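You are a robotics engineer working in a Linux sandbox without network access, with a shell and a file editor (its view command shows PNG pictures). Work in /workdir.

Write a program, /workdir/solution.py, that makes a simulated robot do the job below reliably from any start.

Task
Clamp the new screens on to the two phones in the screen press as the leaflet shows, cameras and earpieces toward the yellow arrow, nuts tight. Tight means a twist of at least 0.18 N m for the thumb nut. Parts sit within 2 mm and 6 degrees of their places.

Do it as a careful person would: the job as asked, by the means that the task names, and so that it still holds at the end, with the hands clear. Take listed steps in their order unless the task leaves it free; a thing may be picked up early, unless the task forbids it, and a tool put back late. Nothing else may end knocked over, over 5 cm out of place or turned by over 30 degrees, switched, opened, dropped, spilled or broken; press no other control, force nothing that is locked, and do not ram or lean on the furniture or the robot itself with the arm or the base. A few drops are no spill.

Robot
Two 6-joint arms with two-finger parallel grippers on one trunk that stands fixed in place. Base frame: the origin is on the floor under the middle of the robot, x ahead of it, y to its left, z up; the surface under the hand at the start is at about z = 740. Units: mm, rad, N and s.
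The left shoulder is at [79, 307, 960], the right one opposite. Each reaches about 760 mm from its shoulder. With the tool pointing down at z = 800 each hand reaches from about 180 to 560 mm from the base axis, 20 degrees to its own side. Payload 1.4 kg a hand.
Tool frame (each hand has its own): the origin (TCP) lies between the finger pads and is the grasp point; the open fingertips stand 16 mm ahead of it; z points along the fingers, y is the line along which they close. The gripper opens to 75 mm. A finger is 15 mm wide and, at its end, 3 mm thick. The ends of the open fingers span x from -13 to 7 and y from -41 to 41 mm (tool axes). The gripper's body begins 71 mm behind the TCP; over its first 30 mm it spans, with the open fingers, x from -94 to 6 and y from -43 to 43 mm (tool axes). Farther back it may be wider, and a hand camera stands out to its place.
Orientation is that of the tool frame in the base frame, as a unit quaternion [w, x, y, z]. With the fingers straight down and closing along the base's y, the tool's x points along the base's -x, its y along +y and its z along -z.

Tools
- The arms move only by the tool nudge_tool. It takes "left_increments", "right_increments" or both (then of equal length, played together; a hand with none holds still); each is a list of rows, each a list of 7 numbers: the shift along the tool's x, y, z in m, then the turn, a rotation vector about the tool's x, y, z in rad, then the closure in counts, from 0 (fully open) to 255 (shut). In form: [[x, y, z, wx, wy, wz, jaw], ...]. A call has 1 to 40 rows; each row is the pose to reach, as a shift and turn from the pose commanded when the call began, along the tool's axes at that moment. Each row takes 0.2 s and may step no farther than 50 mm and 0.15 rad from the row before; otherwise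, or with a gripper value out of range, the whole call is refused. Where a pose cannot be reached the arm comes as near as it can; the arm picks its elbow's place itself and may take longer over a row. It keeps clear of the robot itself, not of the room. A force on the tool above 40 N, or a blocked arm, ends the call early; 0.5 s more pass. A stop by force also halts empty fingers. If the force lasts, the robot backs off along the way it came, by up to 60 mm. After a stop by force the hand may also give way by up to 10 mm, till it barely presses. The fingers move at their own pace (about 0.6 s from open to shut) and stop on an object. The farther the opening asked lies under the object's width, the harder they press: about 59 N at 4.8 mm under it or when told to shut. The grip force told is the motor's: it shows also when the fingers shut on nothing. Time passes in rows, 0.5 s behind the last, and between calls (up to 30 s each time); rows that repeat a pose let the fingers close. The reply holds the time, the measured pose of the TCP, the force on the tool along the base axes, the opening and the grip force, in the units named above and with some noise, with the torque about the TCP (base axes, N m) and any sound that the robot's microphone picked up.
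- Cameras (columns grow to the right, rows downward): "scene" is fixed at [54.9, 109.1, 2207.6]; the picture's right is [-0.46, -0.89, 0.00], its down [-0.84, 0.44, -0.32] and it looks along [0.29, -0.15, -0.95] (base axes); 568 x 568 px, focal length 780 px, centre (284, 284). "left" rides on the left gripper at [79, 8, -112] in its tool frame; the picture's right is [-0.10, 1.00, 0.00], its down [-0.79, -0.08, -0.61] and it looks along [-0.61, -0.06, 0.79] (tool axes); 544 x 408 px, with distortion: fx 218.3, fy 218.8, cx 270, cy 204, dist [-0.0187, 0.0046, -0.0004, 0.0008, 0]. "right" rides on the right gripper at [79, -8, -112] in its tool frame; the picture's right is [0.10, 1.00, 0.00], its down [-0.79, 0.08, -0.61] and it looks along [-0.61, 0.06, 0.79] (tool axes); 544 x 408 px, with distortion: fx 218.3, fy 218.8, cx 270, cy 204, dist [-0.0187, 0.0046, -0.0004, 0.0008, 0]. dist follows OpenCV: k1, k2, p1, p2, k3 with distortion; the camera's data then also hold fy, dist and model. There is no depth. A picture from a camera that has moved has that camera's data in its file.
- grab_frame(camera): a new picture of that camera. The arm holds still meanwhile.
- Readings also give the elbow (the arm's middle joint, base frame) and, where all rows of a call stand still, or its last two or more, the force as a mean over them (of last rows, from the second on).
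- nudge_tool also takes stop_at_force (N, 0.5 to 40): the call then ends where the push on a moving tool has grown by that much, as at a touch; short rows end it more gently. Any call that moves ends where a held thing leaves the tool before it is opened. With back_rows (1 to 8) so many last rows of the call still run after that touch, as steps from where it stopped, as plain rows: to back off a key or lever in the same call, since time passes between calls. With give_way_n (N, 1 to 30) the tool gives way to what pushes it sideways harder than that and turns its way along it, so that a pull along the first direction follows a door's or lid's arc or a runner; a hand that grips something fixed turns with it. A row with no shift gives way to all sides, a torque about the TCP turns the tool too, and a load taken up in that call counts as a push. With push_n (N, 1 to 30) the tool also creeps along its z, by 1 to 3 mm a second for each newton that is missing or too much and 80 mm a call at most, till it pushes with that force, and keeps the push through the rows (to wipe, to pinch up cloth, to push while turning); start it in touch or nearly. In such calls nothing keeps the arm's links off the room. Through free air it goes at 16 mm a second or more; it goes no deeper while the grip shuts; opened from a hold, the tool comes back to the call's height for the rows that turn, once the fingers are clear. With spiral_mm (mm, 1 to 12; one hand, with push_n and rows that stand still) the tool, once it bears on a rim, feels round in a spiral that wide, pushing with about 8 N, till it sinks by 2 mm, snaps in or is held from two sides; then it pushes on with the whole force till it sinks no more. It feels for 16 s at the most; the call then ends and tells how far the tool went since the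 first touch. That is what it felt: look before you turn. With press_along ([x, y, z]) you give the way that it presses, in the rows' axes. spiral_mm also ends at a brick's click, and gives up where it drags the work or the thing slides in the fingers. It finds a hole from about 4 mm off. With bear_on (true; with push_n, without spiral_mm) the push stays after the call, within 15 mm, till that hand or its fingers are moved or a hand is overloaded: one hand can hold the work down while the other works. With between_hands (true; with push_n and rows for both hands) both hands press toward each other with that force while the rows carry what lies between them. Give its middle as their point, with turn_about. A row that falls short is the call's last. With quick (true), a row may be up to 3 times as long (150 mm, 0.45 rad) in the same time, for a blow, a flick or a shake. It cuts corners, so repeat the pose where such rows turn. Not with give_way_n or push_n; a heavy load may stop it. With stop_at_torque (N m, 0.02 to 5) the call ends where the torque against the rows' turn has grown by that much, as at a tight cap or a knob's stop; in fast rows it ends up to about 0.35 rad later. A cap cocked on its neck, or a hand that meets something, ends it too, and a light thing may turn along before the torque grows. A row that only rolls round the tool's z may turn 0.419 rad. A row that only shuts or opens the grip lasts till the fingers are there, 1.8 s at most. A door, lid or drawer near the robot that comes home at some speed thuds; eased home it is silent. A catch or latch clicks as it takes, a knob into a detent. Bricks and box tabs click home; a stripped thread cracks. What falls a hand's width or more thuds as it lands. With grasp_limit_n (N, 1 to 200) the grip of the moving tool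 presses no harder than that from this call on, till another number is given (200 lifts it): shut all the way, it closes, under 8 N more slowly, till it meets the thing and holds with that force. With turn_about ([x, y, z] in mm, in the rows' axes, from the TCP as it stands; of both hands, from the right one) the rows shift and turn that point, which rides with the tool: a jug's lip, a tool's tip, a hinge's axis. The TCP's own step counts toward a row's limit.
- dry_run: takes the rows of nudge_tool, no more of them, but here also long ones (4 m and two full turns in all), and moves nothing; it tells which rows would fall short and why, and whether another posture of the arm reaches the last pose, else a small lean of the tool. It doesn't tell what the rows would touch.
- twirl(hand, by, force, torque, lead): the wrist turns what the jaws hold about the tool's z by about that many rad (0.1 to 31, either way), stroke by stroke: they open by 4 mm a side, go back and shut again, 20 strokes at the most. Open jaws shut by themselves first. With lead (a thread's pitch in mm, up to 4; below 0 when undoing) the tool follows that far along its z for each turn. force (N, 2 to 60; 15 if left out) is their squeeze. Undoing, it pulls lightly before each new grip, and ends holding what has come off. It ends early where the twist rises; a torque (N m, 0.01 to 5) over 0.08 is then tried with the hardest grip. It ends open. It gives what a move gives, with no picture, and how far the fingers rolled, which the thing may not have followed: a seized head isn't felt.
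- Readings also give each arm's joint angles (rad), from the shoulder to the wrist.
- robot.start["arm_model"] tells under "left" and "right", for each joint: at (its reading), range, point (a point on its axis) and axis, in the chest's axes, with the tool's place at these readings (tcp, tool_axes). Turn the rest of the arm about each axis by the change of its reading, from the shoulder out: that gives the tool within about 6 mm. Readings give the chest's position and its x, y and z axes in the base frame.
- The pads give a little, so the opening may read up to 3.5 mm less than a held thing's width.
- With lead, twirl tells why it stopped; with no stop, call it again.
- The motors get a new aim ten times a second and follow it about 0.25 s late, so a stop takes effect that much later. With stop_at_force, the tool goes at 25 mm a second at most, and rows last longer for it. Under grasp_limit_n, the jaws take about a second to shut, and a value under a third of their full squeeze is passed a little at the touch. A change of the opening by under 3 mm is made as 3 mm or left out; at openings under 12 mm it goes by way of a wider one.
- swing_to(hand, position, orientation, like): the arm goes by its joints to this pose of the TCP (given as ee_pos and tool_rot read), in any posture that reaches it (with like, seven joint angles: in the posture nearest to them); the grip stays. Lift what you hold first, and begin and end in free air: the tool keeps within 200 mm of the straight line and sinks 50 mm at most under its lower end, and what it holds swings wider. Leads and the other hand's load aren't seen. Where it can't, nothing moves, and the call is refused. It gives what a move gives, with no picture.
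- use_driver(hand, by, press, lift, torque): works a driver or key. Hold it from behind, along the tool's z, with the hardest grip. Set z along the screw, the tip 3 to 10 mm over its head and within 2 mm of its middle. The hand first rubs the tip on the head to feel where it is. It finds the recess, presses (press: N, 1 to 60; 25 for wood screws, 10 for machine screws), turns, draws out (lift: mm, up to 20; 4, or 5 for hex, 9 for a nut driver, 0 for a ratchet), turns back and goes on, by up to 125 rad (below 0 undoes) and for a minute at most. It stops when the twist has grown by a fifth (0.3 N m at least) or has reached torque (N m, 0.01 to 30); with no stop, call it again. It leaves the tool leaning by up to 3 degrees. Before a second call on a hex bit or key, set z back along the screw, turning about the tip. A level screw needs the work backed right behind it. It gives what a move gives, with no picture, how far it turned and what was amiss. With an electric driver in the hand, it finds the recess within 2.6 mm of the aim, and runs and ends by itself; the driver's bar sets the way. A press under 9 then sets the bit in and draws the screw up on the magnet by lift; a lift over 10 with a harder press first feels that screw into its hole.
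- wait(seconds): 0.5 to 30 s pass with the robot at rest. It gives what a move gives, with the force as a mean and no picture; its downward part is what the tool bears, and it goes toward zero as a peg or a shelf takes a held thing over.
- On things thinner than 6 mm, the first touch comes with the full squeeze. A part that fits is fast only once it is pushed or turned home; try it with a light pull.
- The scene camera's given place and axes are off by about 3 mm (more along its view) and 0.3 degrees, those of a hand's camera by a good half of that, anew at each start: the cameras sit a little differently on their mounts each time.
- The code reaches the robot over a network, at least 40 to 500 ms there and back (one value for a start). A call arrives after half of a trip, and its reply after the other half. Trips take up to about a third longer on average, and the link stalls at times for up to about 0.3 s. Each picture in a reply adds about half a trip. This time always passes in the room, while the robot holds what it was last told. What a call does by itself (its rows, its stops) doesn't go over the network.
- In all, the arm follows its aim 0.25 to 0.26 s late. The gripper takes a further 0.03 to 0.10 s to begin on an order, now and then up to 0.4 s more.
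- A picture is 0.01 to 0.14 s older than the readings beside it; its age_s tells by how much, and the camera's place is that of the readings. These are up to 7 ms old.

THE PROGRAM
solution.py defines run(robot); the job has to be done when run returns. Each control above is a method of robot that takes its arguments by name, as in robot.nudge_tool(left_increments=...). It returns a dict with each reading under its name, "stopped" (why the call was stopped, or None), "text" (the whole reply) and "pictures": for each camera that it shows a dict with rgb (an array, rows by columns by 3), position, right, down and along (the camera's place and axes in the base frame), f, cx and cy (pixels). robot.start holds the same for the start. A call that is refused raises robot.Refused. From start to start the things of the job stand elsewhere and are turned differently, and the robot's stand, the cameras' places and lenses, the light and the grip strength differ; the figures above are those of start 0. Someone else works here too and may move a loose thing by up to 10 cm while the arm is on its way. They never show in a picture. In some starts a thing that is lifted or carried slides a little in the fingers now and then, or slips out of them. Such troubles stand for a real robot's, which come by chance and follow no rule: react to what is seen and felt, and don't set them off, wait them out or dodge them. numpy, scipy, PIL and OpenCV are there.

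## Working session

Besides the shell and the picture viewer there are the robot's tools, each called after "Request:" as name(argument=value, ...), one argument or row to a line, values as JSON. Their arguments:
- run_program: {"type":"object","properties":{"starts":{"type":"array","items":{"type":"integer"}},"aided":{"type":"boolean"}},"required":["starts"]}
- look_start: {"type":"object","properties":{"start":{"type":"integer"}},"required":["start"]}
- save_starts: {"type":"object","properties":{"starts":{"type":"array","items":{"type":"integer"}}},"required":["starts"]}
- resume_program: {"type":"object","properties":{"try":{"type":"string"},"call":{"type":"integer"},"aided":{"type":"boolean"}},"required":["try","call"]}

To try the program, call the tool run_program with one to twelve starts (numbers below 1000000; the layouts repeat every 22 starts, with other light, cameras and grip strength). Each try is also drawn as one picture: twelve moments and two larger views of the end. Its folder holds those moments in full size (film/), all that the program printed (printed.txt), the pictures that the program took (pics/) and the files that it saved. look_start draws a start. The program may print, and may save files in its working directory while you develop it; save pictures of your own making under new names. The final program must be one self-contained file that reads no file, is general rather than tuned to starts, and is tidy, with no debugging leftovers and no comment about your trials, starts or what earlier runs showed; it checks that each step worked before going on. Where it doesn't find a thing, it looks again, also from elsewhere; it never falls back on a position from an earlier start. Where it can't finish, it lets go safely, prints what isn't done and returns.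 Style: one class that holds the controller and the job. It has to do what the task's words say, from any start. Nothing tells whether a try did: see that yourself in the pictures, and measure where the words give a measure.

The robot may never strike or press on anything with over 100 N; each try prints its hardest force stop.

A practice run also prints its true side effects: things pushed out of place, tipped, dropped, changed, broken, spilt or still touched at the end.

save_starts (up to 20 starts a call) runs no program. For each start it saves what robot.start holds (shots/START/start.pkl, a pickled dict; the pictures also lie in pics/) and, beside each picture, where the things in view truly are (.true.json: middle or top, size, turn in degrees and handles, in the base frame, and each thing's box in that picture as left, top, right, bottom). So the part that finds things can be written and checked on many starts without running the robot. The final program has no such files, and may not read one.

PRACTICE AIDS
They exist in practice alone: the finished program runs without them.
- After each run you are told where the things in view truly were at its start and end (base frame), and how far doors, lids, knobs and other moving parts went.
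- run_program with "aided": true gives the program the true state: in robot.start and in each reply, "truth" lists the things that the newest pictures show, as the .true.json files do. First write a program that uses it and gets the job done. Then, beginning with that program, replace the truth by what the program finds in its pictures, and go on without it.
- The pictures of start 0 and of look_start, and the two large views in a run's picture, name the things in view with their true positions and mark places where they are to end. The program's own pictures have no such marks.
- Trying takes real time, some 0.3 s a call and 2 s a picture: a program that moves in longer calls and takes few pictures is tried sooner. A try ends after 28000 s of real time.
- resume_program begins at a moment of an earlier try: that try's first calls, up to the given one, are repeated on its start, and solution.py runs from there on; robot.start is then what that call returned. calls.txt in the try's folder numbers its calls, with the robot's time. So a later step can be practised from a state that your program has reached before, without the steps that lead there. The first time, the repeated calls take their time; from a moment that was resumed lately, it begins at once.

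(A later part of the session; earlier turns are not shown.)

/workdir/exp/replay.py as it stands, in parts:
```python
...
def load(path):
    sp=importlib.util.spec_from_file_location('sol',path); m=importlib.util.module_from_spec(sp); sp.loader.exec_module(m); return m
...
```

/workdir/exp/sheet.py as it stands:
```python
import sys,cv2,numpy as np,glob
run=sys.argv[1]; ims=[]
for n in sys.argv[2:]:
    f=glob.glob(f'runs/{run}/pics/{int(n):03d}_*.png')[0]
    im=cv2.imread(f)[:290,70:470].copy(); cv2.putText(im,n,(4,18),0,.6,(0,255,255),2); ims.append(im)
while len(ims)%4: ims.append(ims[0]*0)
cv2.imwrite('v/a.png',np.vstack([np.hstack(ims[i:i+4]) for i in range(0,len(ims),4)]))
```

```bash
cd /workdir && cat src/c_see.py
```

```text
    # Seeing.

    def take_view(self, arm):
        picture = self.robot.grab_frame(camera=arm.name)["pictures"][arm.name]
        camera = self.camera_pose(picture)
        if len(arm.mounts) < 30:
            arm.mounts.append(inv(self.read_pose(arm)) @ camera)
        self.note_joints(arm, inverse(arm.shoulder, camera @ inv(np.mean(arm.mounts, 0))))
        rgb = np.asarray(picture["rgb"], np.float32)
        if arm.gains is None:
            red, blue = rgb[..., 0] / (rgb[..., 1] + 1), rgb[..., 2] / (rgb[..., 1] + 1)
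            wood = rgb[(red > 1.17) & (red < 1.75) & (blue > 0.4) & (blue < 0.8) & (rgb[..., 1] > 45)]
            arm.gains = WOOD / np.median(wood, 0) if len(wood) > 2000 else None
        if arm.gains is not None:
            rgb = rgb * arm.gains.astype(np.float32)
        smooth = cv2.GaussianBlur(rgb, (0, 0), 0.6)
        logs = np.log(smooth + 6)
        tints = np.dstack([logs[..., 0] - logs[..., 1], logs[..., 2] - logs[..., 1], np.log(smooth.mean(2) + 2) / 4])
        return SimpleNamespace(arm=arm, picture=picture, light=(rgb / 255) ** 2.2, tints=tints,
                               free=self.free_pixels(arm, picture), fits={})

    def free_pixels(self, arm, picture):
        """Marks the pixels that neither the gripper nor the platform covers."""
        tool = inv(arm.camera.local)
        free = np.zeros(picture["rgb"].shape[:2], np.uint8)
        free[1:-1, 1:-1] = 1
        for side in (1, -1):
            finger = (FINGER + (0, self.opening(arm) / 2, 0)) * (1, side, 1)
            fill(free, hull(project(picture, apply(tool, finger))), 0)
        a, b = project(picture, apply(tool, RACK))
        a, b = 3 * a - 2 * b, 3 * b - 2 * a
        fill(free, np.array([a, b, b + (0, 999), a + (0, 999)]), 0)
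        platform = apply(inv(self.pose(arm.camera)), PLATFORM_POINTS)
        platform = platform[platform[:, 2] > 15]
        if len(platform) > 2:
            fill(free, hull(project(picture, platform)), 0)
        return cv2.erode(free, np.ones((7, 7), np.uint8))

    def draw_labels(self, view):
        """Paints the known pieces from the lowest up; gives their numbers as a picture, and the pieces."""
        def level(entry):
            _, piece, pose = entry
            if is_upright(pose):
                return pose[2, 3] + piece.top
            return pose[2, 3] + 15 + piece.corners.mean(0)[1:] @ inv(camera @ pose)[1:3, 3] / 1e4

        camera = inv(self.pose(view.arm.camera))
        poses = [(thing, self.pose(thing)) for thing in self.things if thing.found]
        order = sorted(((thing, piece, pose) for thing, pose in poses for piece in thing.pieces), key=level)
        labels = np.zeros(view.free.shape, np.uint8)
        for number, (_, piece, pose) in enumerate(order, 1):
            points = apply(camera @ pose, np.r_[piece.corners, piece.points,
                                                piece.points - (0, 0, piece.top - piece.bottom)])
            points = points[points[:, 2] > 15]
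            if len(points) > 2:
                fill(labels, hull(project(view.picture, points)), number)
        return labels, order

    @staticmethod
    def trace(view, pose, points, along):
        """Pixels of edge points, and the outward direction at each."""
        pixels = project(view.picture, apply(pose, points))
        tangent = project(view.picture, apply(pose, points + 0.05 * along)) - pixels
        return pixels, tangent[:, ::-1] * (-1, 1) / (norm(tangent, axis=1, keepdims=True) + 1e-12)

    def visible_edges(self, view, thing, drawing):
        """The edge points of a thing that should show, and their share of its outline.
        Where a thing rests on something, its lower edges are lost in shadow."""
        labels, order = drawing
        pose = self.relate(thing, view.arm.camera)[0]
        eye = inv(pose)[:3, 3]
        colours = np.array([""] + [piece.colour or "" for _, piece, _ in order])
        foreign = np.array([False] + [owner is not thing for owner, _, _ in order])
        thin, bulky = thing.kind == "screen", thing.kind == "nut" or not is_upright(self.pose(thing))
        gloss = 0.3 if thing.kind in ("screen", "bar", "nut") and thing.known else 0.1
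        rows, shown = [], []
        for number, (owner, piece, _) in enumerate(order, 1):
            if owner is not thing or piece.colour is None:
                continue
            points, along = contours(piece, eye)
            rim, other_rim, line = np.minimum(np.arange(len(points)) // len(piece.points), 2) == [[0], [1], [2]]
            pixels, out = self.trace(view, pose, points, along)
            wall = np.resize(((pixels[other_rim] - pixels[rim]) * out[rim]).sum(1), len(points))
            steep = np.abs(eye[2] - points[:, 2]) / norm(eye - points, axis=1)
            inner, outer = (sample(labels, pixels + step * out, cv2.INTER_NEAREST) for step in (-1.5, 2))
            free = (sample(view.free, pixels, cv2.INTER_NEAREST) > 0) & (apply(pose, points)[:, 2] > 25)
            shown += list((free & ~(foreign[inner] & (inner > number)))[rim])
            blends = (colours[outer] == piece.colour) & (outer != number) & (not piece.hole)
            crease = rim & (wall > 2.2)
            afloat = thin or bulky or (thing is view.arm.held and piece is thing.pieces[0])
            seen = crease | rim & (steep > 0.1) & ((wall <= 0) | (not thin))
            seen |= other_rim & afloat & (wall > (0 if thin else 2.2)) | line & bulky & (steep < 0.85)
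            seen &= free & (inner <= number) & (outer <= number) & (crease | ~blends)
            noise = np.select([crease, rim],
                              [2.5 if thin or thing is self.press else 1.2, 1 + 2 * np.maximum(wall - 0.2, 0)], 1.5)
            noise *= piece.noise
            trust = np.where(crease | other_rim & (not thin), 0.3, 1) / noise
            beyond = np.where(crease, 1, 0 if piece.hole else -1)
            sheen = gloss + (0.8 - gloss) * ((1 - steep) ** 2 * ~line)[:, None]
            bounds = np.tile(limits(piece.colour), (len(points), 1, 1))
            rows.append([values[seen] for values in (points, along, noise, trust, beyond, sheen, bounds)])
        names = ("points", "along", "noise", "trust", "beyond", "sheen", "bounds")
        return (SimpleNamespace(**{name: np.concatenate(values) for name, values in zip(names, zip(*rows))}),
                np.mean(shown))

    @staticmethod
    def edge_score(edges, light_in, light_out, like_in, like_out):
        """How well pairs of pixels on either side of a line suit each edge point; colours pale at low angles."""
        beyond = edges.beyond[:, None]
        outside = np.where(beyond > 0, 0.3 + 0.7 * like_out, np.where(beyond < 0, 1 - 0.55 * like_out, 0.8))
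        return contrast(light_in, light_out) * (edges.sheen + (1 - edges.sheen) * like_in) * outside

    def best_shift(self, view, edges, pose, reach):
        """Slides the whole outline over the picture; gives the edge points where it suits best."""
        pixels, out = self.trace(view, pose, edges.points, edges.along)
        steps = np.arange(-(reach // 2), reach // 2 + 1) * 2.0
        shifts = np.stack(np.meshgrid(steps, steps), -1).reshape(-1, 2)
        few = slice(None, None, 1 + len(pixels) // 90)
        some = select(edges, few)
        sides = [(pixels + step * out)[few, None] + shifts for step in (-1.7, 1.7)]
        score = self.edge_score(some, *[sample(view.light, at) for at in sides],
                                *[belongs(sample(view.tints, at), some.bounds[:, None]) for at in sides])
        score = np.where(sample(view.free, sides[0], cv2.INTER_NEAREST) > 0, score, 0.2)
        best = shifts[np.argmax(score.mean(0) * (1 - 0.1 * (norm(shifts, axis=1) / reach) ** 2))]
        return pixels + best, out, np.ones(len(pixels))

    def match_edges(self, view, edges, pose, reach):
        """Seeks each edge point's edge along its normal, to a fraction of a pixel."""
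        pixels, out = self.trace(view, pose, edges.points, edges.along)
        steps = np.arange(-reach - 2, reach + 2.1, 0.5)
        line = pixels[:, None] + steps[:, None] * out[:, None]
        lines = [line + out[:, None, ::-1] * (aside, -aside) for aside in (-1.2, 0, 1.2)]
        light = sum(sample(view.light, line, cv2.INTER_CUBIC) for line in lines) / 3
        like = belongs(sum(sample(view.tints, line) for line in lines) / 3, edges.bounds[:, None])
        slope = norm(light[:, 4:] + light[:, 3:-1] - light[:, 1:-3] - light[:, :-4], axis=2)
        before, here, after = slope[:, 1:-3], slope[:, 2:-2], slope[:, 3:-1]
        score = self.edge_score(edges, light[:, 1:-7], light[:, 7:-1], like[:, 1:-7], like[:, 7:-1])
        score *= (here >= before) & (here >= after) & (here >= slope[:, :-4]) & (here >= slope[:, 4:])
        at = np.arange(len(pixels)), np.argmax(score * np.exp(-0.7 * (steps[4:-4] / reach) ** 2), 1)
        bend = np.minimum(before[at] - 2 * here[at] + after[at], -1e-9)
        offset = steps[4:-4][at[1]] + np.clip(0.25 * (before[at] - after[at]) / bend, -0.3, 0.3)
        found = pixels + offset[:, None] * out
        return found, out, score[at] * sample(view.free, found, cv2.INTER_NEAREST)

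    def fit(self, view, edges, start, prior):
        """Fits a pose to the edges. A seventh unknown lets all edges seem a little swollen."""
        def misses(pose, found, out):
            points = apply(pose, edges.points)
            ray = points[:, :2] / points[:, 2:]
            push = np.c_[out, -(out * ray).sum(1)] * view.picture["f"] / points[:, 2:] @ pose[:3, :3]
            return (((found - project(view.picture, points)) * out).sum(1),
                    np.c_[push, np.cross(edges.points, push), np.ones(len(push))])

        slopes = misses(start, *self.trace(view, start, edges.points, edges.along))[1][:, :6]
        doubt = np.sqrt(np.median(((slopes @ prior) * slopes).sum(1)))
        stiffness = np.diag(np.full(7, 1 / 0.15**2))
        stiffness[:6, :6] = inv(prior)
        state = np.zeros(7)
        for reach in (None, 7, 4, 2.5, 1.5, 1.5) if doubt > 1.3 else (3, 2, 1.5, 1.5):
            pose = start @ unpack(state[:6])
            found, out, score = (self.match_edges(view, edges, pose, reach) if reach
                                 else self.best_shift(view, edges, pose, np.clip(2.5 * doubt, 6, 30)))
            good, scale = score > 0.15, (reach or 12) / 4 * edges.noise
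            for _ in range(3):
                miss, slopes = misses(start @ unpack(state[:6]), found, out)
                miss -= state[6]
                weights = good / (scale**2 + miss**2) / (1 + len(miss) / 100)
                information = slopes.T @ (slopes * weights[:, None])
                pull = slopes.T @ (weights * miss) + information @ state
                state = solve(information + stiffness, pull)
        good &= np.abs(miss) < edges.noise * np.clip(start[2, 3] / 300, 0.75, 1)
        swell = information[:6, 6] / (information[6, 6] + stiffness[6, 6])
        return SimpleNamespace(information=information[:6, :6] - np.outer(swell, information[6, :6]),
                               pull=pull[:6] - swell * pull[6], step=state[:6],
                               quality=np.average(good, weights=edges.trust),
                               clarity=np.average(good * score, weights=edges.trust))

    def measure(self, view, thing, drawing, slack):
        """Fits a thing where the map has it, and with more slack if that suits the picture better."""
        edges, share = self.visible_edges(view, thing, drawing)
        if len(edges.points) < 15 or share < 0.15:
            return None
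        start, jacobian = self.relate(thing, view.arm.camera)
        tight = jacobian @ self.cov @ jacobian.T
        loose = tight + np.diag(np.square(slack))
        fit = self.fit(view, edges, start, tight + np.diag(np.square(slack / 6)))
        if fit.quality < 0.9 and slack.any():
            other = self.fit(view, edges, start, loose)
            fit = other if other.quality > fit.quality + 0.08 else fit
        gains = [fit.pull @ cov @ solve(np.eye(6) + fit.information @ cov, fit.pull) for cov in (loose, tight)]
        fit.share, fit.moved, fit.strain = share, gains[0] - gains[1] > 20, fit.step @ solve(loose, fit.step)
        return fit

    def regain(self, view, thing, fit, slack):
        """Tries a thing farther along its length and, in the fingers, tipped; leaves it where it shows most clearly."""
        start = best = thing.local
        pitches = (0, -7, 7, -14, 14) if thing is view.arm.held else (0,)
        for shift, pitch in itertools.product((0, -3, 3, -6, 6, -12, 12, -18, 18), pitches):
            thing.local = start @ frame((shift, 0, 0), (0, pitch * DEG, 0))
            other = self.measure(view, thing, self.draw_labels(view), np.r_[3, slack[1:]])
            if (other and other.quality > 0.7 and other.strain < 20 and other.share > 0.4
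                    and other.clarity > fit.clarity + 0.03):
                fit, best, other.moved = other, thing.local, True
        thing.local = best
        return fit

    def track(self, view, first=()):
        """Refits the known things that are in view.
        If one seems to have moved, the arm's readings are doubted first."""
        cov, poses, errors = self.cov.copy(), [node.local for node in self.nodes], [arm.errors for arm in self.arms]
        self.refit(view, first)
        if any(fit.moved and self.nodes[number] is not view.arm.held for number, fit in view.fits.items()):
            self.cov, view.fits = cov, {}
            for node, local in zip(self.nodes, poses):
                node.local = local
            for arm, error in zip(self.arms, errors):
                arm.errors = error
            self.loosen(view.arm.tool, 3 * self.ARM_ERROR)
            self.refit(view, first)

    def refit(self, view, first):
        """Fits the given things and the nearest others, and takes the fits into the map.
        The black screen hardly shows against the press, and the rim of its display can pass for its edge,
        as one face of a mould's thin walls can for the other."""
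        arm, drawing = view.arm, self.draw_labels(view)
        eye = self.pose(arm.tool)[:3, 3]
        others = sorted((thing for thing in self.things if thing.found and thing not in first),
                        key=lambda thing: norm(self.pose(thing)[:3, 3] - eye) - thing.size[:2].sum())
        for thing in [*first, *others]:
            if len(view.fits) >= len(first) + 5:
                break
            slack = self.GRIP_SLACK if thing is arm.held else self.TABLE_SLACK
            if thing.tumbled or (thing is arm.held and thing.kind == "nut"):
                slack = self.FREE_SLACK
            fit = self.measure(view, thing, drawing, slack)
            if fit is None:
                continue
            doubtful, least = fit.quality < 0.62, 0.55
            if thing.kind == "mould":
                doubtful, least = fit.quality < 0.86, 0.4 if thing.tumbled else 0.55
            if thing is self.black_screen:
                doubtful = thing.parent is self.table
                least = 0.7 if thing is arm.held else 0.55 if doubtful else 0.45
            if doubtful and thing in first and thing is not self.press and not thing.done:
                fit = self.regain(view, thing, fit, slack)
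            if fit.quality < least or fit.strain > 45 or (fit.moved and fit.share < 0.4):
                continue
            view.fits[thing.number] = fit
            if fit.moved and thing.done and thing not in first:
                continue
            self.loosen(thing, slack if fit.moved and not thing.done else slack / 40)
            self.fuse(thing, arm.camera, fit.information, fit.pull)
            if fit.moved or norm(fit.step[:3]) > 1:
                drawing = self.draw_labels(view)

    def fit_fingers(self, view):
        """Measures where the camera sits on the hand from the outline of the open fingers."""
        arm, points, along = view.arm, [], []
        for side, (a, b, count) in itertools.product((1, -1), FINGER_LINES):
            a, b = (FINGER[[a, b]] + (0, self.opening(arm) / 2, 0)) * (1, side, 1)
            points += [a + (b - a) * share for share in np.linspace(0.1, 0.9, count)]
            along += [side * (a - b) / norm(a - b)] * count
        ones = np.ones(len(points))
        edges = SimpleNamespace(points=np.array(points), along=np.array(along), noise=1.5 * ones, trust=ones,
                                beyond=-ones, sheen=0.1 * ones[:, None], bounds=limits("black") * ones[:, None, None])
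        whole = SimpleNamespace(**{**vars(view), "free": np.ones_like(view.free)})
        start, jacobian = self.relate(arm.tool, arm.camera)
        fit = self.fit(whole, edges, start, jacobian @ self.cov @ jacobian.T + np.diag([1, 1, 1, 0, 0, 0]))
        if fit.quality > 0.6:
            self.fuse(arm.tool, arm.camera, fit.information, fit.pull)
            view.free = self.free_pixels(arm, view.picture)
        return fit

    def candidates(self, view, thing, rest):
        """Poses on the table at which the thing's colours, seen from above, suit the picture."""
        cell, half = 3.0, int(norm(thing.size[:2]) / 6) + 5
        ground = np.stack(np.meshgrid(np.arange(100, 820, cell), np.arange(-720, 600, cell), rest + thing.size[2]), -1)
        ground = ground[:, :, 0]
        points = apply(self.relate(self.table, view.arm.camera)[0], ground)
        pixels = project(view.picture, points)
        seen = (sample(view.free, pixels, cv2.INTER_NEAREST) > 0) & (points[..., 2] > 25)
        seen &= norm(points, axis=2) < 560
        if not seen.any():
            return []
        window = np.ix_(seen.any(1), seen.any(0))
        ground, seen, tints = ground[window], seen[window], sample(view.tints, pixels[window])
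        colours = sorted({piece.colour for piece in thing.pieces} - {None, "slate", "cream"})
        maps = [np.where(seen, belongs(tints, limits(colour)), 0.3).astype(np.float32) for colour in colours]
        yaws = np.arange(0, {"nut": 1, "press": 360, "phone": 360}.get(thing.kind, 180), 6) * DEG
        scores = np.zeros((len(yaws), *seen.shape), np.float32)
        for score, yaw in zip(scores, yaws):
            plan = np.zeros((2 * half + 1,) * 2, np.uint8)
            for piece in thing.pieces:
                if piece.colour in colours:
                    fill(plan, piece.outline @ spin(yaw)[:2, :2].T / cell + half, colours.index(piece.colour) + 1)
            areas = [(plan == number + 1).astype(np.float32) for number in range(len(colours))]
            rings = [cv2.dilate(area, np.ones((5, 5))) - area for area in areas]
            suits = [cv2.filter2D(like, -1, area / max(area.sum(), 1) - ring / max(ring.sum(), 1))
                     for area, ring, like in zip(areas, rings, maps)]
            weights = np.sqrt([area.sum() for area in areas])
            score += np.minimum(np.average(suits, 0, weights), suits[weights.argmax()] + 0.05)
        best, poses = scores.max(0) * (np.abs(ground[..., :2]) > PLATFORM[1, :2] + 12).any(2), []
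        while len(poses) < 6 and best.max() > 0.35:
            at = np.unravel_index(best.argmax(), best.shape)
            poses.append(frame((*ground[at][:2], rest), (0, 0, yaws[scores[:, at[0], at[1]].argmax()])))
            best[norm(ground - ground[at], axis=2) < 0.8 * thing.size[1]] = 0
        return poses + [pose @ spin(np.pi) for pose in poses if thing.name == "white screen"]

    def owner(self, view, drawing, point):
        """The known thing that the picture shows at this point over the table, if any."""
        labels, order = drawing
        pixel = project(view.picture, apply(self.relate(self.table, view.arm.camera)[0], [point]))
        number = sample(labels, pixel, cv2.INTER_NEAREST)[0]
        return order[number - 1][0] if number else None

    def may_tumble_to(self, view, thing, pose):
        """Only a nut rolls far from where it was lost, and it takes a near view to tell it from other yellow things."""
        if thing.kind == "nut":
            return norm((self.relate(self.table, view.arm.camera)[0] @ pose)[:3, 3]) < 420
        return norm((pose - thing.last)[:2, 3]) < 110

    def leans(self, thing, degrees):
        """Whether a flat part is rolled on to one of its long edges by more than this."""
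        return thing.kind in IN_POCKET and abs(self.pose(thing)[2, 1]) > np.sin(degrees * DEG)

    def rolled_candidates(self, view, thing, rest):
        """Candidates for a thing that leans, or lies on its side or its back."""
        for roll, count in self.TUMBLES.get(thing.kind, ()):
            attitude = frame(turn=(roll * DEG, 0, 0)) @ frame(-thing.middle)
            middle = rest - apply(attitude, thing.corners)[:, 2].min()
            for pose in self.candidates(view, thing, middle - thing.size[2]):
                for number in range(count) if self.may_tumble_to(view, thing, pose) else ():
                    yield raised(pose, thing.size[2]) @ spin(2 * np.pi * number / count) @ attitude

    def guesses(self, view, thing):
        """Sets of poses at which to try a thing, each pose with its spread, the likeliest set first.
        One that was lost may have stayed, been moved, or fallen over or on top of others."""
        def possible(pose):
            owner = self.owner(view, drawing, apply(pose, thing.size * (0, 0, 1)))
            if thing.last is None:
                return owner is None
            near = thing.kind == "nut" or norm((pose - thing.last)[:2, 3]) < 190
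            return near and (owner is None or owner.kind != thing.kind)

        drawing, tilt = self.draw_labels(view), 2 if thing.kind == "nut" else 7
        if thing.last is None:
            yield [(pose, spread(6, 6, 0.3, 0.2, 0.2, 4))
                   for pose in self.candidates(view, thing, thing.rest) if possible(pose)]
            return
        if thing is self.black_screen and thing.last[2, 3] > PLATE_TOP:
            yield [(thing.last, spread(2, 2, 1, 1, 1, 2))]
        low, high = (0, RISER), (24, 36, 48, 60)
        for rests in [low + high] if thing.kind in ON_POSTS else [low, high]:
            guesses = [(thing.last, spread(2, 2, 1, tilt, tilt, 2))]
            for rest in rests:
                poses = [(pose, spread(6, 6, 5, tilt, tilt, 4)) for pose in self.candidates(view, thing, rest)]
                poses += [(pose, spread(6, 6, 6, 10, 10, 4)) for pose in self.rolled_candidates(view, thing, rest)]
                guesses += [guess for guess in poses
                            if rest in low or not self.fits_at(thing, self.pose(self.table) @ guess[0])]
            yield [guess for guess in guesses if possible(guess[0])]

    def coverage(self, view, thing):
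        """The share of a thing's pixels that have the right colour,
        and how much of its colour spills over its outline."""
        labels, order = self.draw_labels(view)
        colour = thing.pieces[0].colour
        bounds = np.array([limits(colour)] + [limits(owner is thing and piece.colour or colour)
                                              for owner, piece, _ in order])
        own = np.array([False] + [owner is thing for owner, _, _ in order])[labels]
        alike = np.array([False] + [piece.colour == colour for _, piece, _ in order])[labels]
        around = (cv2.dilate(own.astype(np.uint8), np.ones((15, 15))) > 0) & ~own & ~alike
        parts = own & (view.free > 0), around & (view.free > 0)
        return [belongs(view.tints[part], bounds[labels[part]]).sum() / (parts[0].sum() + 1) for part in parts]

    def credit(self, view, thing, fit):
        """How far a fit that a search has ended in may be believed; zero if not at all.
        A drawing on the leaflet can have a screen's outline, but not its even colours.
        A mould has much the same edges either way up, but not the same silhouette."""
        least = {"bar": 0.85, "nut": 0.76}.get(thing.kind, 0.66)
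        if fit.share < 0.5 or fit.quality < (least if fit.share > 0.72 else 0.9) or fit.strain > 30:
            return 0
        if thing.kind == "screen" and fit.quality < 0.88 and self.coverage(view, thing)[0] < 0.7:
            return 0
        if thing.last is None:
            return fit.quality - fit.strain / 200
        quality, least = fit.quality, 0.8
        if self.leans(thing, 27) and (quality < 0.85 or self.fits_at(thing, self.pose(thing))):
            return 0
        if thing.kind in ON_POSTS:
            filled, spilt = self.coverage(view, thing)
            if thing.kind == "mould":
                quality, least = quality - 3 * spilt, 0.67
            if thing.tumbled and (quality < least or filled < 0.75 or not self.may_tumble_to(view, thing, thing.local)):
                return 0
        return quality - fit.strain / 200 - norm((thing.local - thing.last)[:2, 3]) / 3000 - 0.05 * thing.tumbled

    def search(self, view, thing):
        """Seeks a thing anywhere in a view, and puts it on the map if its outline fits.
        Which edges of a dropped mould show depends much on how it lies, so each fit is a guess for a finer one."""
        def suppose(pose, sigmas):
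            thing.parent, thing.local, thing.found = self.table, pose, True
            self.loosen(thing, sigmas, keep=0)

        for guesses in self.guesses(view, thing):
            best = (0, None, None, False)
            for guess in guesses:
                suppose(*guess)
                fit = self.measure(view, thing, self.draw_labels(view), np.zeros(6))
                if fit:
                    thing.local = thing.local @ unpack(fit.step)
                    _, roll, level = thing.local[2, :3]
                    thing.tumbled = (thing.kind in ON_POSTS
                                     and (abs(roll) > 0.37 or level < 0.97 * (thing.kind == "nut")))
                    best = max(best, (self.credit(view, thing, fit), fit, guess, thing.tumbled),
                               key=lambda entry: entry[0])
                    if thing.kind == "mould" and thing.last is not None and fit.quality > 0.5 and guess[1][0] > 2:
                        guesses.append((thing.local, guess[1] / 2))
                self.debug("candidate", thing, guess[0], fit)
            _, fit, guess, thing.tumbled = best
            thing.found = False
            if fit:
                suppose(*guess)
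                self.loosen(thing, spread(150, 150, 0, 0, 0, 40) * is_upright(thing.local))
                self.fuse(thing, view.arm.camera, fit.information, fit.pull)
                view.fits[thing.number], thing.known = fit, True
                return

    def debug(self, *a):
        pass
```

```bash
cd /workdir && cat src/d_move.py; cat exp/x5.py exp/x11.py dg.sh; head -c 600 runs/061_start170/calls.txt; ls runs/061_start170/pics | wc -l;  ls runs/061_start169/pics | wc -l
```

```text
    # Moving. A step that goes wrong raises RuntimeError, and the part is tried again.

    @staticmethod
    def posture(arm, pose):
        """The true joint angles for a pose of the tool."""
        return inverse(ORIGIN, inv(arm.foot.local) @ pose)

    def aim(self, arm, pose):
        """The joint readings at which the tool truly has this pose."""
        joints = true = self.posture(arm, pose @ inv(arm.tool.local))
        for _ in range(2):
            joints = true - self.error_terms(arm, joints) @ arm.errors
        return joints

    def leeway(self, arm, pose):
        """How far the joints stay from their limits at this pose; below zero it is out of reach."""
        true = self.posture(arm, pose)
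        if true[2] - STRAIGHT < 0.3:
            return -1.0
        joints = true - self.error_terms(arm, true) @ arm.errors
        return min(true[2] - STRAIGHT - 0.3, (joints - self.JOINT_LOW).min(), (self.JOINT_HIGH - joints).min())

    def within_reach(self, arm, pose):
        """The pose with the fingers tipped outward just as far as the arm needs."""
        swing = self.posture(arm, pose)[0]
        outward = frame(turn=np.array([np.sin(swing), -np.cos(swing), 0]) * DEG)
        tipped = pose
        for _ in range(30):
            if self.leeway(arm, tipped) >= 0:
                return tipped
            tipped = frame(pose[:3, 3]) @ outward @ frame(-pose[:3, 3]) @ tipped
        return pose

    def anchor(self, arm):
        """Makes the commanded pose known, since all other moves are relative to it."""
        pose = forward(arm.shoulder, np.clip(arm.joints + arm.sag, self.JOINT_LOW, self.JOINT_HIGH))[0]
        x, y, z, w = Rotation.from_matrix(pose[:3, :3]).as_quat()
        self.reply = self.robot.swing_to(hand=arm.name, position=pose[:3, 3].tolist(), orientation=[w, x, y, z])
        arm.command, arm.anchored = pose, True
        self.note_joints(arm, inverse(arm.shoulder, self.read_pose(arm)))

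    def send(self, arm, poses, **options):
        """Commands the tool through these poses, one a row."""
        for first in range(0, len(poses), 40):
            batch = poses[first:first + 40]
            steps = [pack(inv(arm.command) @ pose) / (1000, 1000, 1000, 1, 1, 1) for pose in batch]
            rows = [[*step.tolist(), arm.jaw] for step in steps]
            self.reply = self.robot.nudge_tool(**{f"{arm.name}_increments": rows}, **options)
            self.note_joints(arm, inverse(arm.shoulder, self.read_pose(arm)))
            arm.command = batch[-1]
            if self.reply["stopped"] or ("out of reach" in self.reply["text"] and not np.allclose(steps, 0)):
                for each in self.arms:
                    each.command, each.anchored = forward(each.shoulder, each.joints + each.sag)[0], False
                if "stop_at_torque" in options and "torque" in (self.reply["stopped"] or ""):
                    return
                self.berth += "robot's body" in self.reply["text"]
                raise RuntimeError(self.reply["stopped"] or f"the {arm.name} arm fell short")

    def lever(self, arm, joints):
        """How each joint moves the tool's origin and turns the tool, along the base axes."""
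        pose, motions = forward(arm.shoulder, joints)
        return adjoint(frame(-pose[:3, 3])) @ motions

    def drive(self, arm, path, pushes=(0, 0, 0), **options):
        """Runs through joint readings, leading each joint by its friction and by what it takes
        for the tool to exert the pushes (one force, or one a row)."""
        commands = [inverse(arm.shoulder, arm.command)]
        way = np.clip((commands[0] - arm.joints - arm.sag) / self.FRICTION, -1, 1)
        goals = np.array(path) + arm.sag + np.array(pushes) @ self.lever(arm, path[-1])[:3] / self.STIFFNESS
        for goal, step in zip(goals, np.diff([arm.joints, *path], axis=0)):
            way = np.clip(way + step / 0.002, -1, 1)
            commands.append(goal + way * self.FRICTION)
        poses = []
        for before, after in zip(commands, commands[1:]):
            step = pack(inv(forward(arm.shoulder, before)[0]) @ forward(arm.shoulder, after)[0])
            count = int(max(norm(step[:3]) / 47, norm(step[3:]) / 0.14)) + 1
            poses += [forward(arm.shoulder, joints)[0] for joints in np.linspace(before, after, count + 1)[1:]]
        self.send(arm, poses + poses[-1:], **options)
        if arm.held is not None and not self.grips(arm, arm.held):
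            raise RuntimeError(f"the {arm.held.name} slipped out")

    def glide(self, arm, pose, pitch=10.0, pushes=(0, 0, 0)):
        """Takes the tool along a straight line, by about pitch mm a row."""
        start = self.pose(arm.tool)
        step = pack(inv(start) @ pose)
        shares = eased(max(norm(step[:3]) / pitch, norm(step[3:]) / 0.06) + 1)
        self.drive(arm, [self.aim(arm, blend(start, pose, share)) for share in shares], pushes)

    def land(self, arm, pose, straight=0.0):
        """Comes down on a pose slowly, and always from the same side, so that friction and play act alike.
        The last stretch, and straight mm more, is vertical."""
        height = self.pose(arm.tool)[2, 3] - pose[2, 3] - straight
        heights = [*np.arange(height - 6, 14, -8), 11, *np.linspace(11, -straight, 9 + int(straight / 1.4))]
        if straight and height < 2:
            heights.insert(0, 3)
        path = [self.aim(arm, raised(pose, straight + height)) + self.SIDESTEP * np.clip(height / 7 - 0.55, 0, 1)
                for height in heights]
        self.drive(arm, path)
        arm.sag = np.clip(arm.sag + 0.35 * np.clip(path[-1] - arm.joints, -0.015, 0.015), -0.02, 0.02)

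    @staticmethod
    def finger_points(opening):
        finger = FINGER_POINTS + (0, opening / 2, 0)
        return np.r_[finger, finger * (1, -1, 1)]

    def headroom(self, arm, pose):
        """How far the hand may sink from this pose on a way across.
        A load is carried low, so that it can't fall far."""
        points = apply(pose, np.vstack([self.finger_points(self.opening(arm)), BODY_POINTS]))
        if arm.held is None:
            return apply(inv(self.pose(self.table)), points)[:, 2].min() - self.CRUISE
        half = arm.held.size * (0.5, 0.5, 0)
        points = np.r_[points, apply(pose @ arm.held.local, np.r_[lattice(-half, half, 12), arm.held.corners])]
        room = apply(inv(self.pose(self.table)), points)[:, 2].min() - RISER
        for other in self.things:
            local = apply(inv(self.pose(other)), points)
            for piece in other.pieces if other.found and other is not arm.held else ():
                near = box_distance(local[:, :2], piece.outline.min(0), piece.outline.max(0)) < 12
                room = min(room, np.min(local[near, 2] - piece.top, initial=room))
        return room - 12

    def lifted(self, arm, pose):
        """A pose over this one at which the hand and its load clear everything on the table."""
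        for _ in range(2):
            pose = self.within_reach(arm, raised(pose, max(-self.headroom(arm, pose), 0)))
        return pose

    def climb(self, arm, pose):
        """Poses that lead straight up from this one to that height."""
        height = self.lifted(arm, pose)[2, 3] - pose[2, 3]
        return [self.within_reach(arm, raised(pose, height * share)) for share in [0, *eased(height / 11 + 0.5)]]

    def follow(self, arm, poses):
        self.drive(arm, np.clip([self.aim(arm, pose) for pose in poses], self.JOINT_LOW - 0.03, self.JOINT_HIGH + 0.03))

    def rise(self, arm):
        self.follow(arm, self.climb(arm, self.pose(arm.tool)))

    def travel(self, arm, pose):
        """Goes up, across and down to a pose."""
        if not arm.anchored:
            self.rise(arm)
            self.anchor(arm)
        up, down = self.climb(arm, self.pose(arm.tool)), self.climb(arm, pose)[::-1]
        first, last = self.posture(arm, up[-1]), self.posture(arm, down[0])
        shares = eased(np.abs(last - first).max() / (0.07 if arm.held is None else 0.035) + 1)
        across = [up[-1]] + [self.lifted(arm, arm.foot.local @ forward(ORIGIN, first + share * (last - first))[0])
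                             for share in shares]
        places = np.array([pose[:3, 3] for pose in across])
        ramp = (places[:, 2] - np.maximum(norm(places[:, None, :2] - places[:, :2], axis=2) - 8, 0)).max(1)
        across = [self.within_reach(arm, raised(pose, height - pose[2, 3])) for pose, height in zip(across, ramp)]
        self.follow(arm, up[1:] + across + down)

    def park(self, arm):
        if not arm.parked:
            y = max(420 * arm.side, self.wall + 100)
            self.travel(arm, hand_pose((250, y, 960), (y - arm.shoulder[1]) / 240))
            arm.parked = True

    def use(self, arm):
        """Gets the other arm out of this one's way."""
        for other in self.arms:
            if other is not arm:
                self.park(other)
        arm.parked = False

    def set_jaws(self, arm, opening, **options):
        arm.jaw = closure(opening)
        self.send(arm, [arm.command] * 2, **options)

    def grips(self, arm, thing):
        return (4 if thing.tumbled else thing.size[1] - 5) < self.opening(arm) < thing.size[1] + 2

    def look(self, arm, *things):
        view = self.take_view(arm)
        self.track(view, things)
        return view

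    def servo(self, arm, node, goal, tolerance, observe, straight=0.0, give=0.0):
        """Lands and looks, again and again, till a frame on the hand is at goal().
        In the end twice the tolerance will do, and give times more where something may be in the way."""
        sag = arm.sag
        for number in range(18):
            self.land(arm, goal() @ self.relate(arm.tool, node)[0], straight)
            observe()
            error = pack(inv(goal()) @ self.pose(node))
            self.trace_servo(node, error, tolerance)
            late, miss = max(number - 5, 0) / 12, np.abs(error / tolerance).max()
            if miss < 1 + late + give * late**3:
                arm.sag = arm.sag if miss < 2 else sag
                return
            if norm(error[:3]) > (9 if number > 4 else 25):
                break
        arm.sag = sag
        raise RuntimeError(f"the {arm.name} hand did not settle")

    def trace_servo(self, *a):
        pass

def script(job): job.run()
def run(robot): devrun(robot, script)
def screens(job):
    h = PLATE_TOP + job.moulds[0].size[2] + job.phones[0].size[2]
    job.install(job.screens, [frame((*m.local[:2, 3], h)) for m in job.moulds])
Dev.assemble = screens
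def script(job):
    job.reply = job.robot.start
    for arm in job.arms:
        job.note_joints(arm, inverse(arm.shoulder, job.read_pose(arm)))
        arm.command, arm.anchored = forward(arm.shoulder, arm.joints + arm.sag)[0], False
    job.phones[0].doubted = True
    job.run()
def run(robot): devrun(robot, script)
grep -E "DROP|DRAG|PICK|TROUBLE|SEATED|SOUND|Trace|Error" runs/$1/dev.txt | sed -n "/${2:-.}/,\$p" | sed -E 's/ F .*//; s/(PICK.*cost [0-9]+) \[[^]]*\]/\1/' | cut -c1-90 | head -${3:-40}
1 1.3 s nudge_tool
2 2.2 s swing_to
3 7.6 s nudge_tool
4 8.9 s nudge_tool
5 9.8 s swing_to
6 13.0 s nudge_tool
7 13.1 s grab_frame
8 19.2 s nudge_tool
9 19.3 s grab_frame
10 24.9 s nudge_tool
11 25.1 s grab_frame
12 31.0 s nudge_tool
13 35.9 s nudge_tool
14 36.0 s grab_frame
15 40.4 s nudge_tool
16 40.6 s grab_frame
17 45.9 s nudge_tool
18 46.1 s grab_frame
19 49.9 s nudge_tool
20 50.1 s grab_frame
21 53.2 s nudge_tool
22 53.4 s grab_frame
23 55.2 s nudge_tool
24 55.7 s grab_frame
25 60.2 s nudge_tool
26 60.3 s grab_frame
27 63.4 s nudge_tool
28 63.6 s grab_frame
29 66.7 s nudge_tool
30 66.8 s204
670
```

```bash
cd /workdir && ls runs/061_start170/pics | head -8; cat runs/061_start170/pics/005_*.json; python3 - <<'E'
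import json,glob
for r in ('061_start170',):
    calls=[l.split() for l in open(f'runs/{r}/calls.txt')]
    g=[c for c in calls if c[3]=='grab_frame']
    fs=sorted(glob.glob(f'runs/{r}/pics/*.json'))
    print(len(g),len(fs))
    for f,c in list(zip(fs,g))[40:]:
        j=json.load(open(f)); print(f.split('/')[-1][:5],c[0],c[1],[round(x) for x in j['position']],end=' | ')
E
```

```text
000_left.json
000_left.png
000_right.json
000_right.png
000_scene.json
000_scene.png
009_right.json
009_right.png
99 102
114_r 96 205.1 [232, -252, 868] | 117_r 98 208.3 [231, -253, 866] | 119_r 100 211.6 [342, -107, 881] | 122_r 102 216.2 [333, -24, 902] | 124_r 105 220.0 [333, -23, 896] | 126_r 108 230.4 [335, -24, 897] | 129_r 110 234.6 [335, -24, 882] | 132_r 112 238.0 [335, -25, 923] | 136_l 114 241.3 [373, 337, 923] | 138_l 116 244.7 [373, 334, 877] | 140_l 118 247.2 [374, 334, 878] | 142_l 120 252.8 [374, 334, 878] | 145_l 126 265.2 [374, 334, 877] | 147_l 128 272.6 [374, 334, 875] | 149_l 130 280.6 [322, 172, 889] | 156_l 132 290.6 [366, 100, 1007] | 158_l 134 294.9 [317, 100, 1018] | 161_l 136 298.4 [380, 44, 986] | 163_l 141 310.7 [345, 88, 953] | 165_l 143 318.6 [346, 94, 913] | 168_l 145 322.9 [347, 88, 912] | 173_l 147 326.5 [362, 99, 1007] | 176_l 152 339.6 [323, 80, 937] | 178_l 154 346.4 [319, 82, 898] | 180_l 156 356.3 [318, 79, 897] | 186_l 158 361.3 [361, 98, 1007] | 188_l 160 365.1 [312, 99, 1017] | 191_l 165 376.6 [352, 101, 998] | 193_l 167 387.4 [349, 98, 956] | 195_l 170 393.6 [351, 99, 948] | 201_l 172 402.2 [362, 108, 1004] | 203_l 174 406.8 [302, 102, 956] | 206_l 176 410.7 [365, 110, 1007] | 209_l 178 414.6 [318, 102, 975] | 211_l 183 427.2 [317, 100, 930] | 213_l 185 434.1 [316, 99, 922] | 215_l 187 439.1 [316, 100, 919] | 221_l 189 443.0 [362, 110, 1001] | 223_l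 191 446.9 [345, 99, 995] | 225_l 196 458.9 [335, 96, 949] | 227_l 198 466.0 [342, 97, 946] | 229_l 200 470.0 [341, 98, 938] | 235_l 202 473.8 [360, 109, 1000] | 237_l 204 477.7 [351, 105, 1005] | 239_l 206 481.4 [354, 99, 966] | 241_l 208 485.3 [353, 98, 957] | 244_l 213 496.8 [352, 99, 954] | 246_l 218 514.2 [351, 99, 956] | 248_l 220 519.1 [351, 99, 954] | 253_l 224 531.8 [362, 113, 1001] | 259_r 226 538.6 [306, 75, 942] | 261_r 229 557.8 [284, 72, 880] | 265_l 231 562.6 [346, 104, 1005] | 268_l 233 566.7 [297, 104, 1017] | 271_r 237 578.6 [299, 74, 928] | 273_r 239 585.2 [291, 67, 867] | 275_r 242 601.0 [299, 75, 886] | 280_l 246 612.8 [355, 107, 1006] | 282_l 249 629.5 [306, 109, 1017] | cat: 'runs/061_start170/pics/005_*.json': No such file or directory
```

```bash
cd /workdir && python3 exp/sheet.py 061_start170 149 156 158 161 163 165 168 173 176 186 188 191
```

```text
(no output)
```

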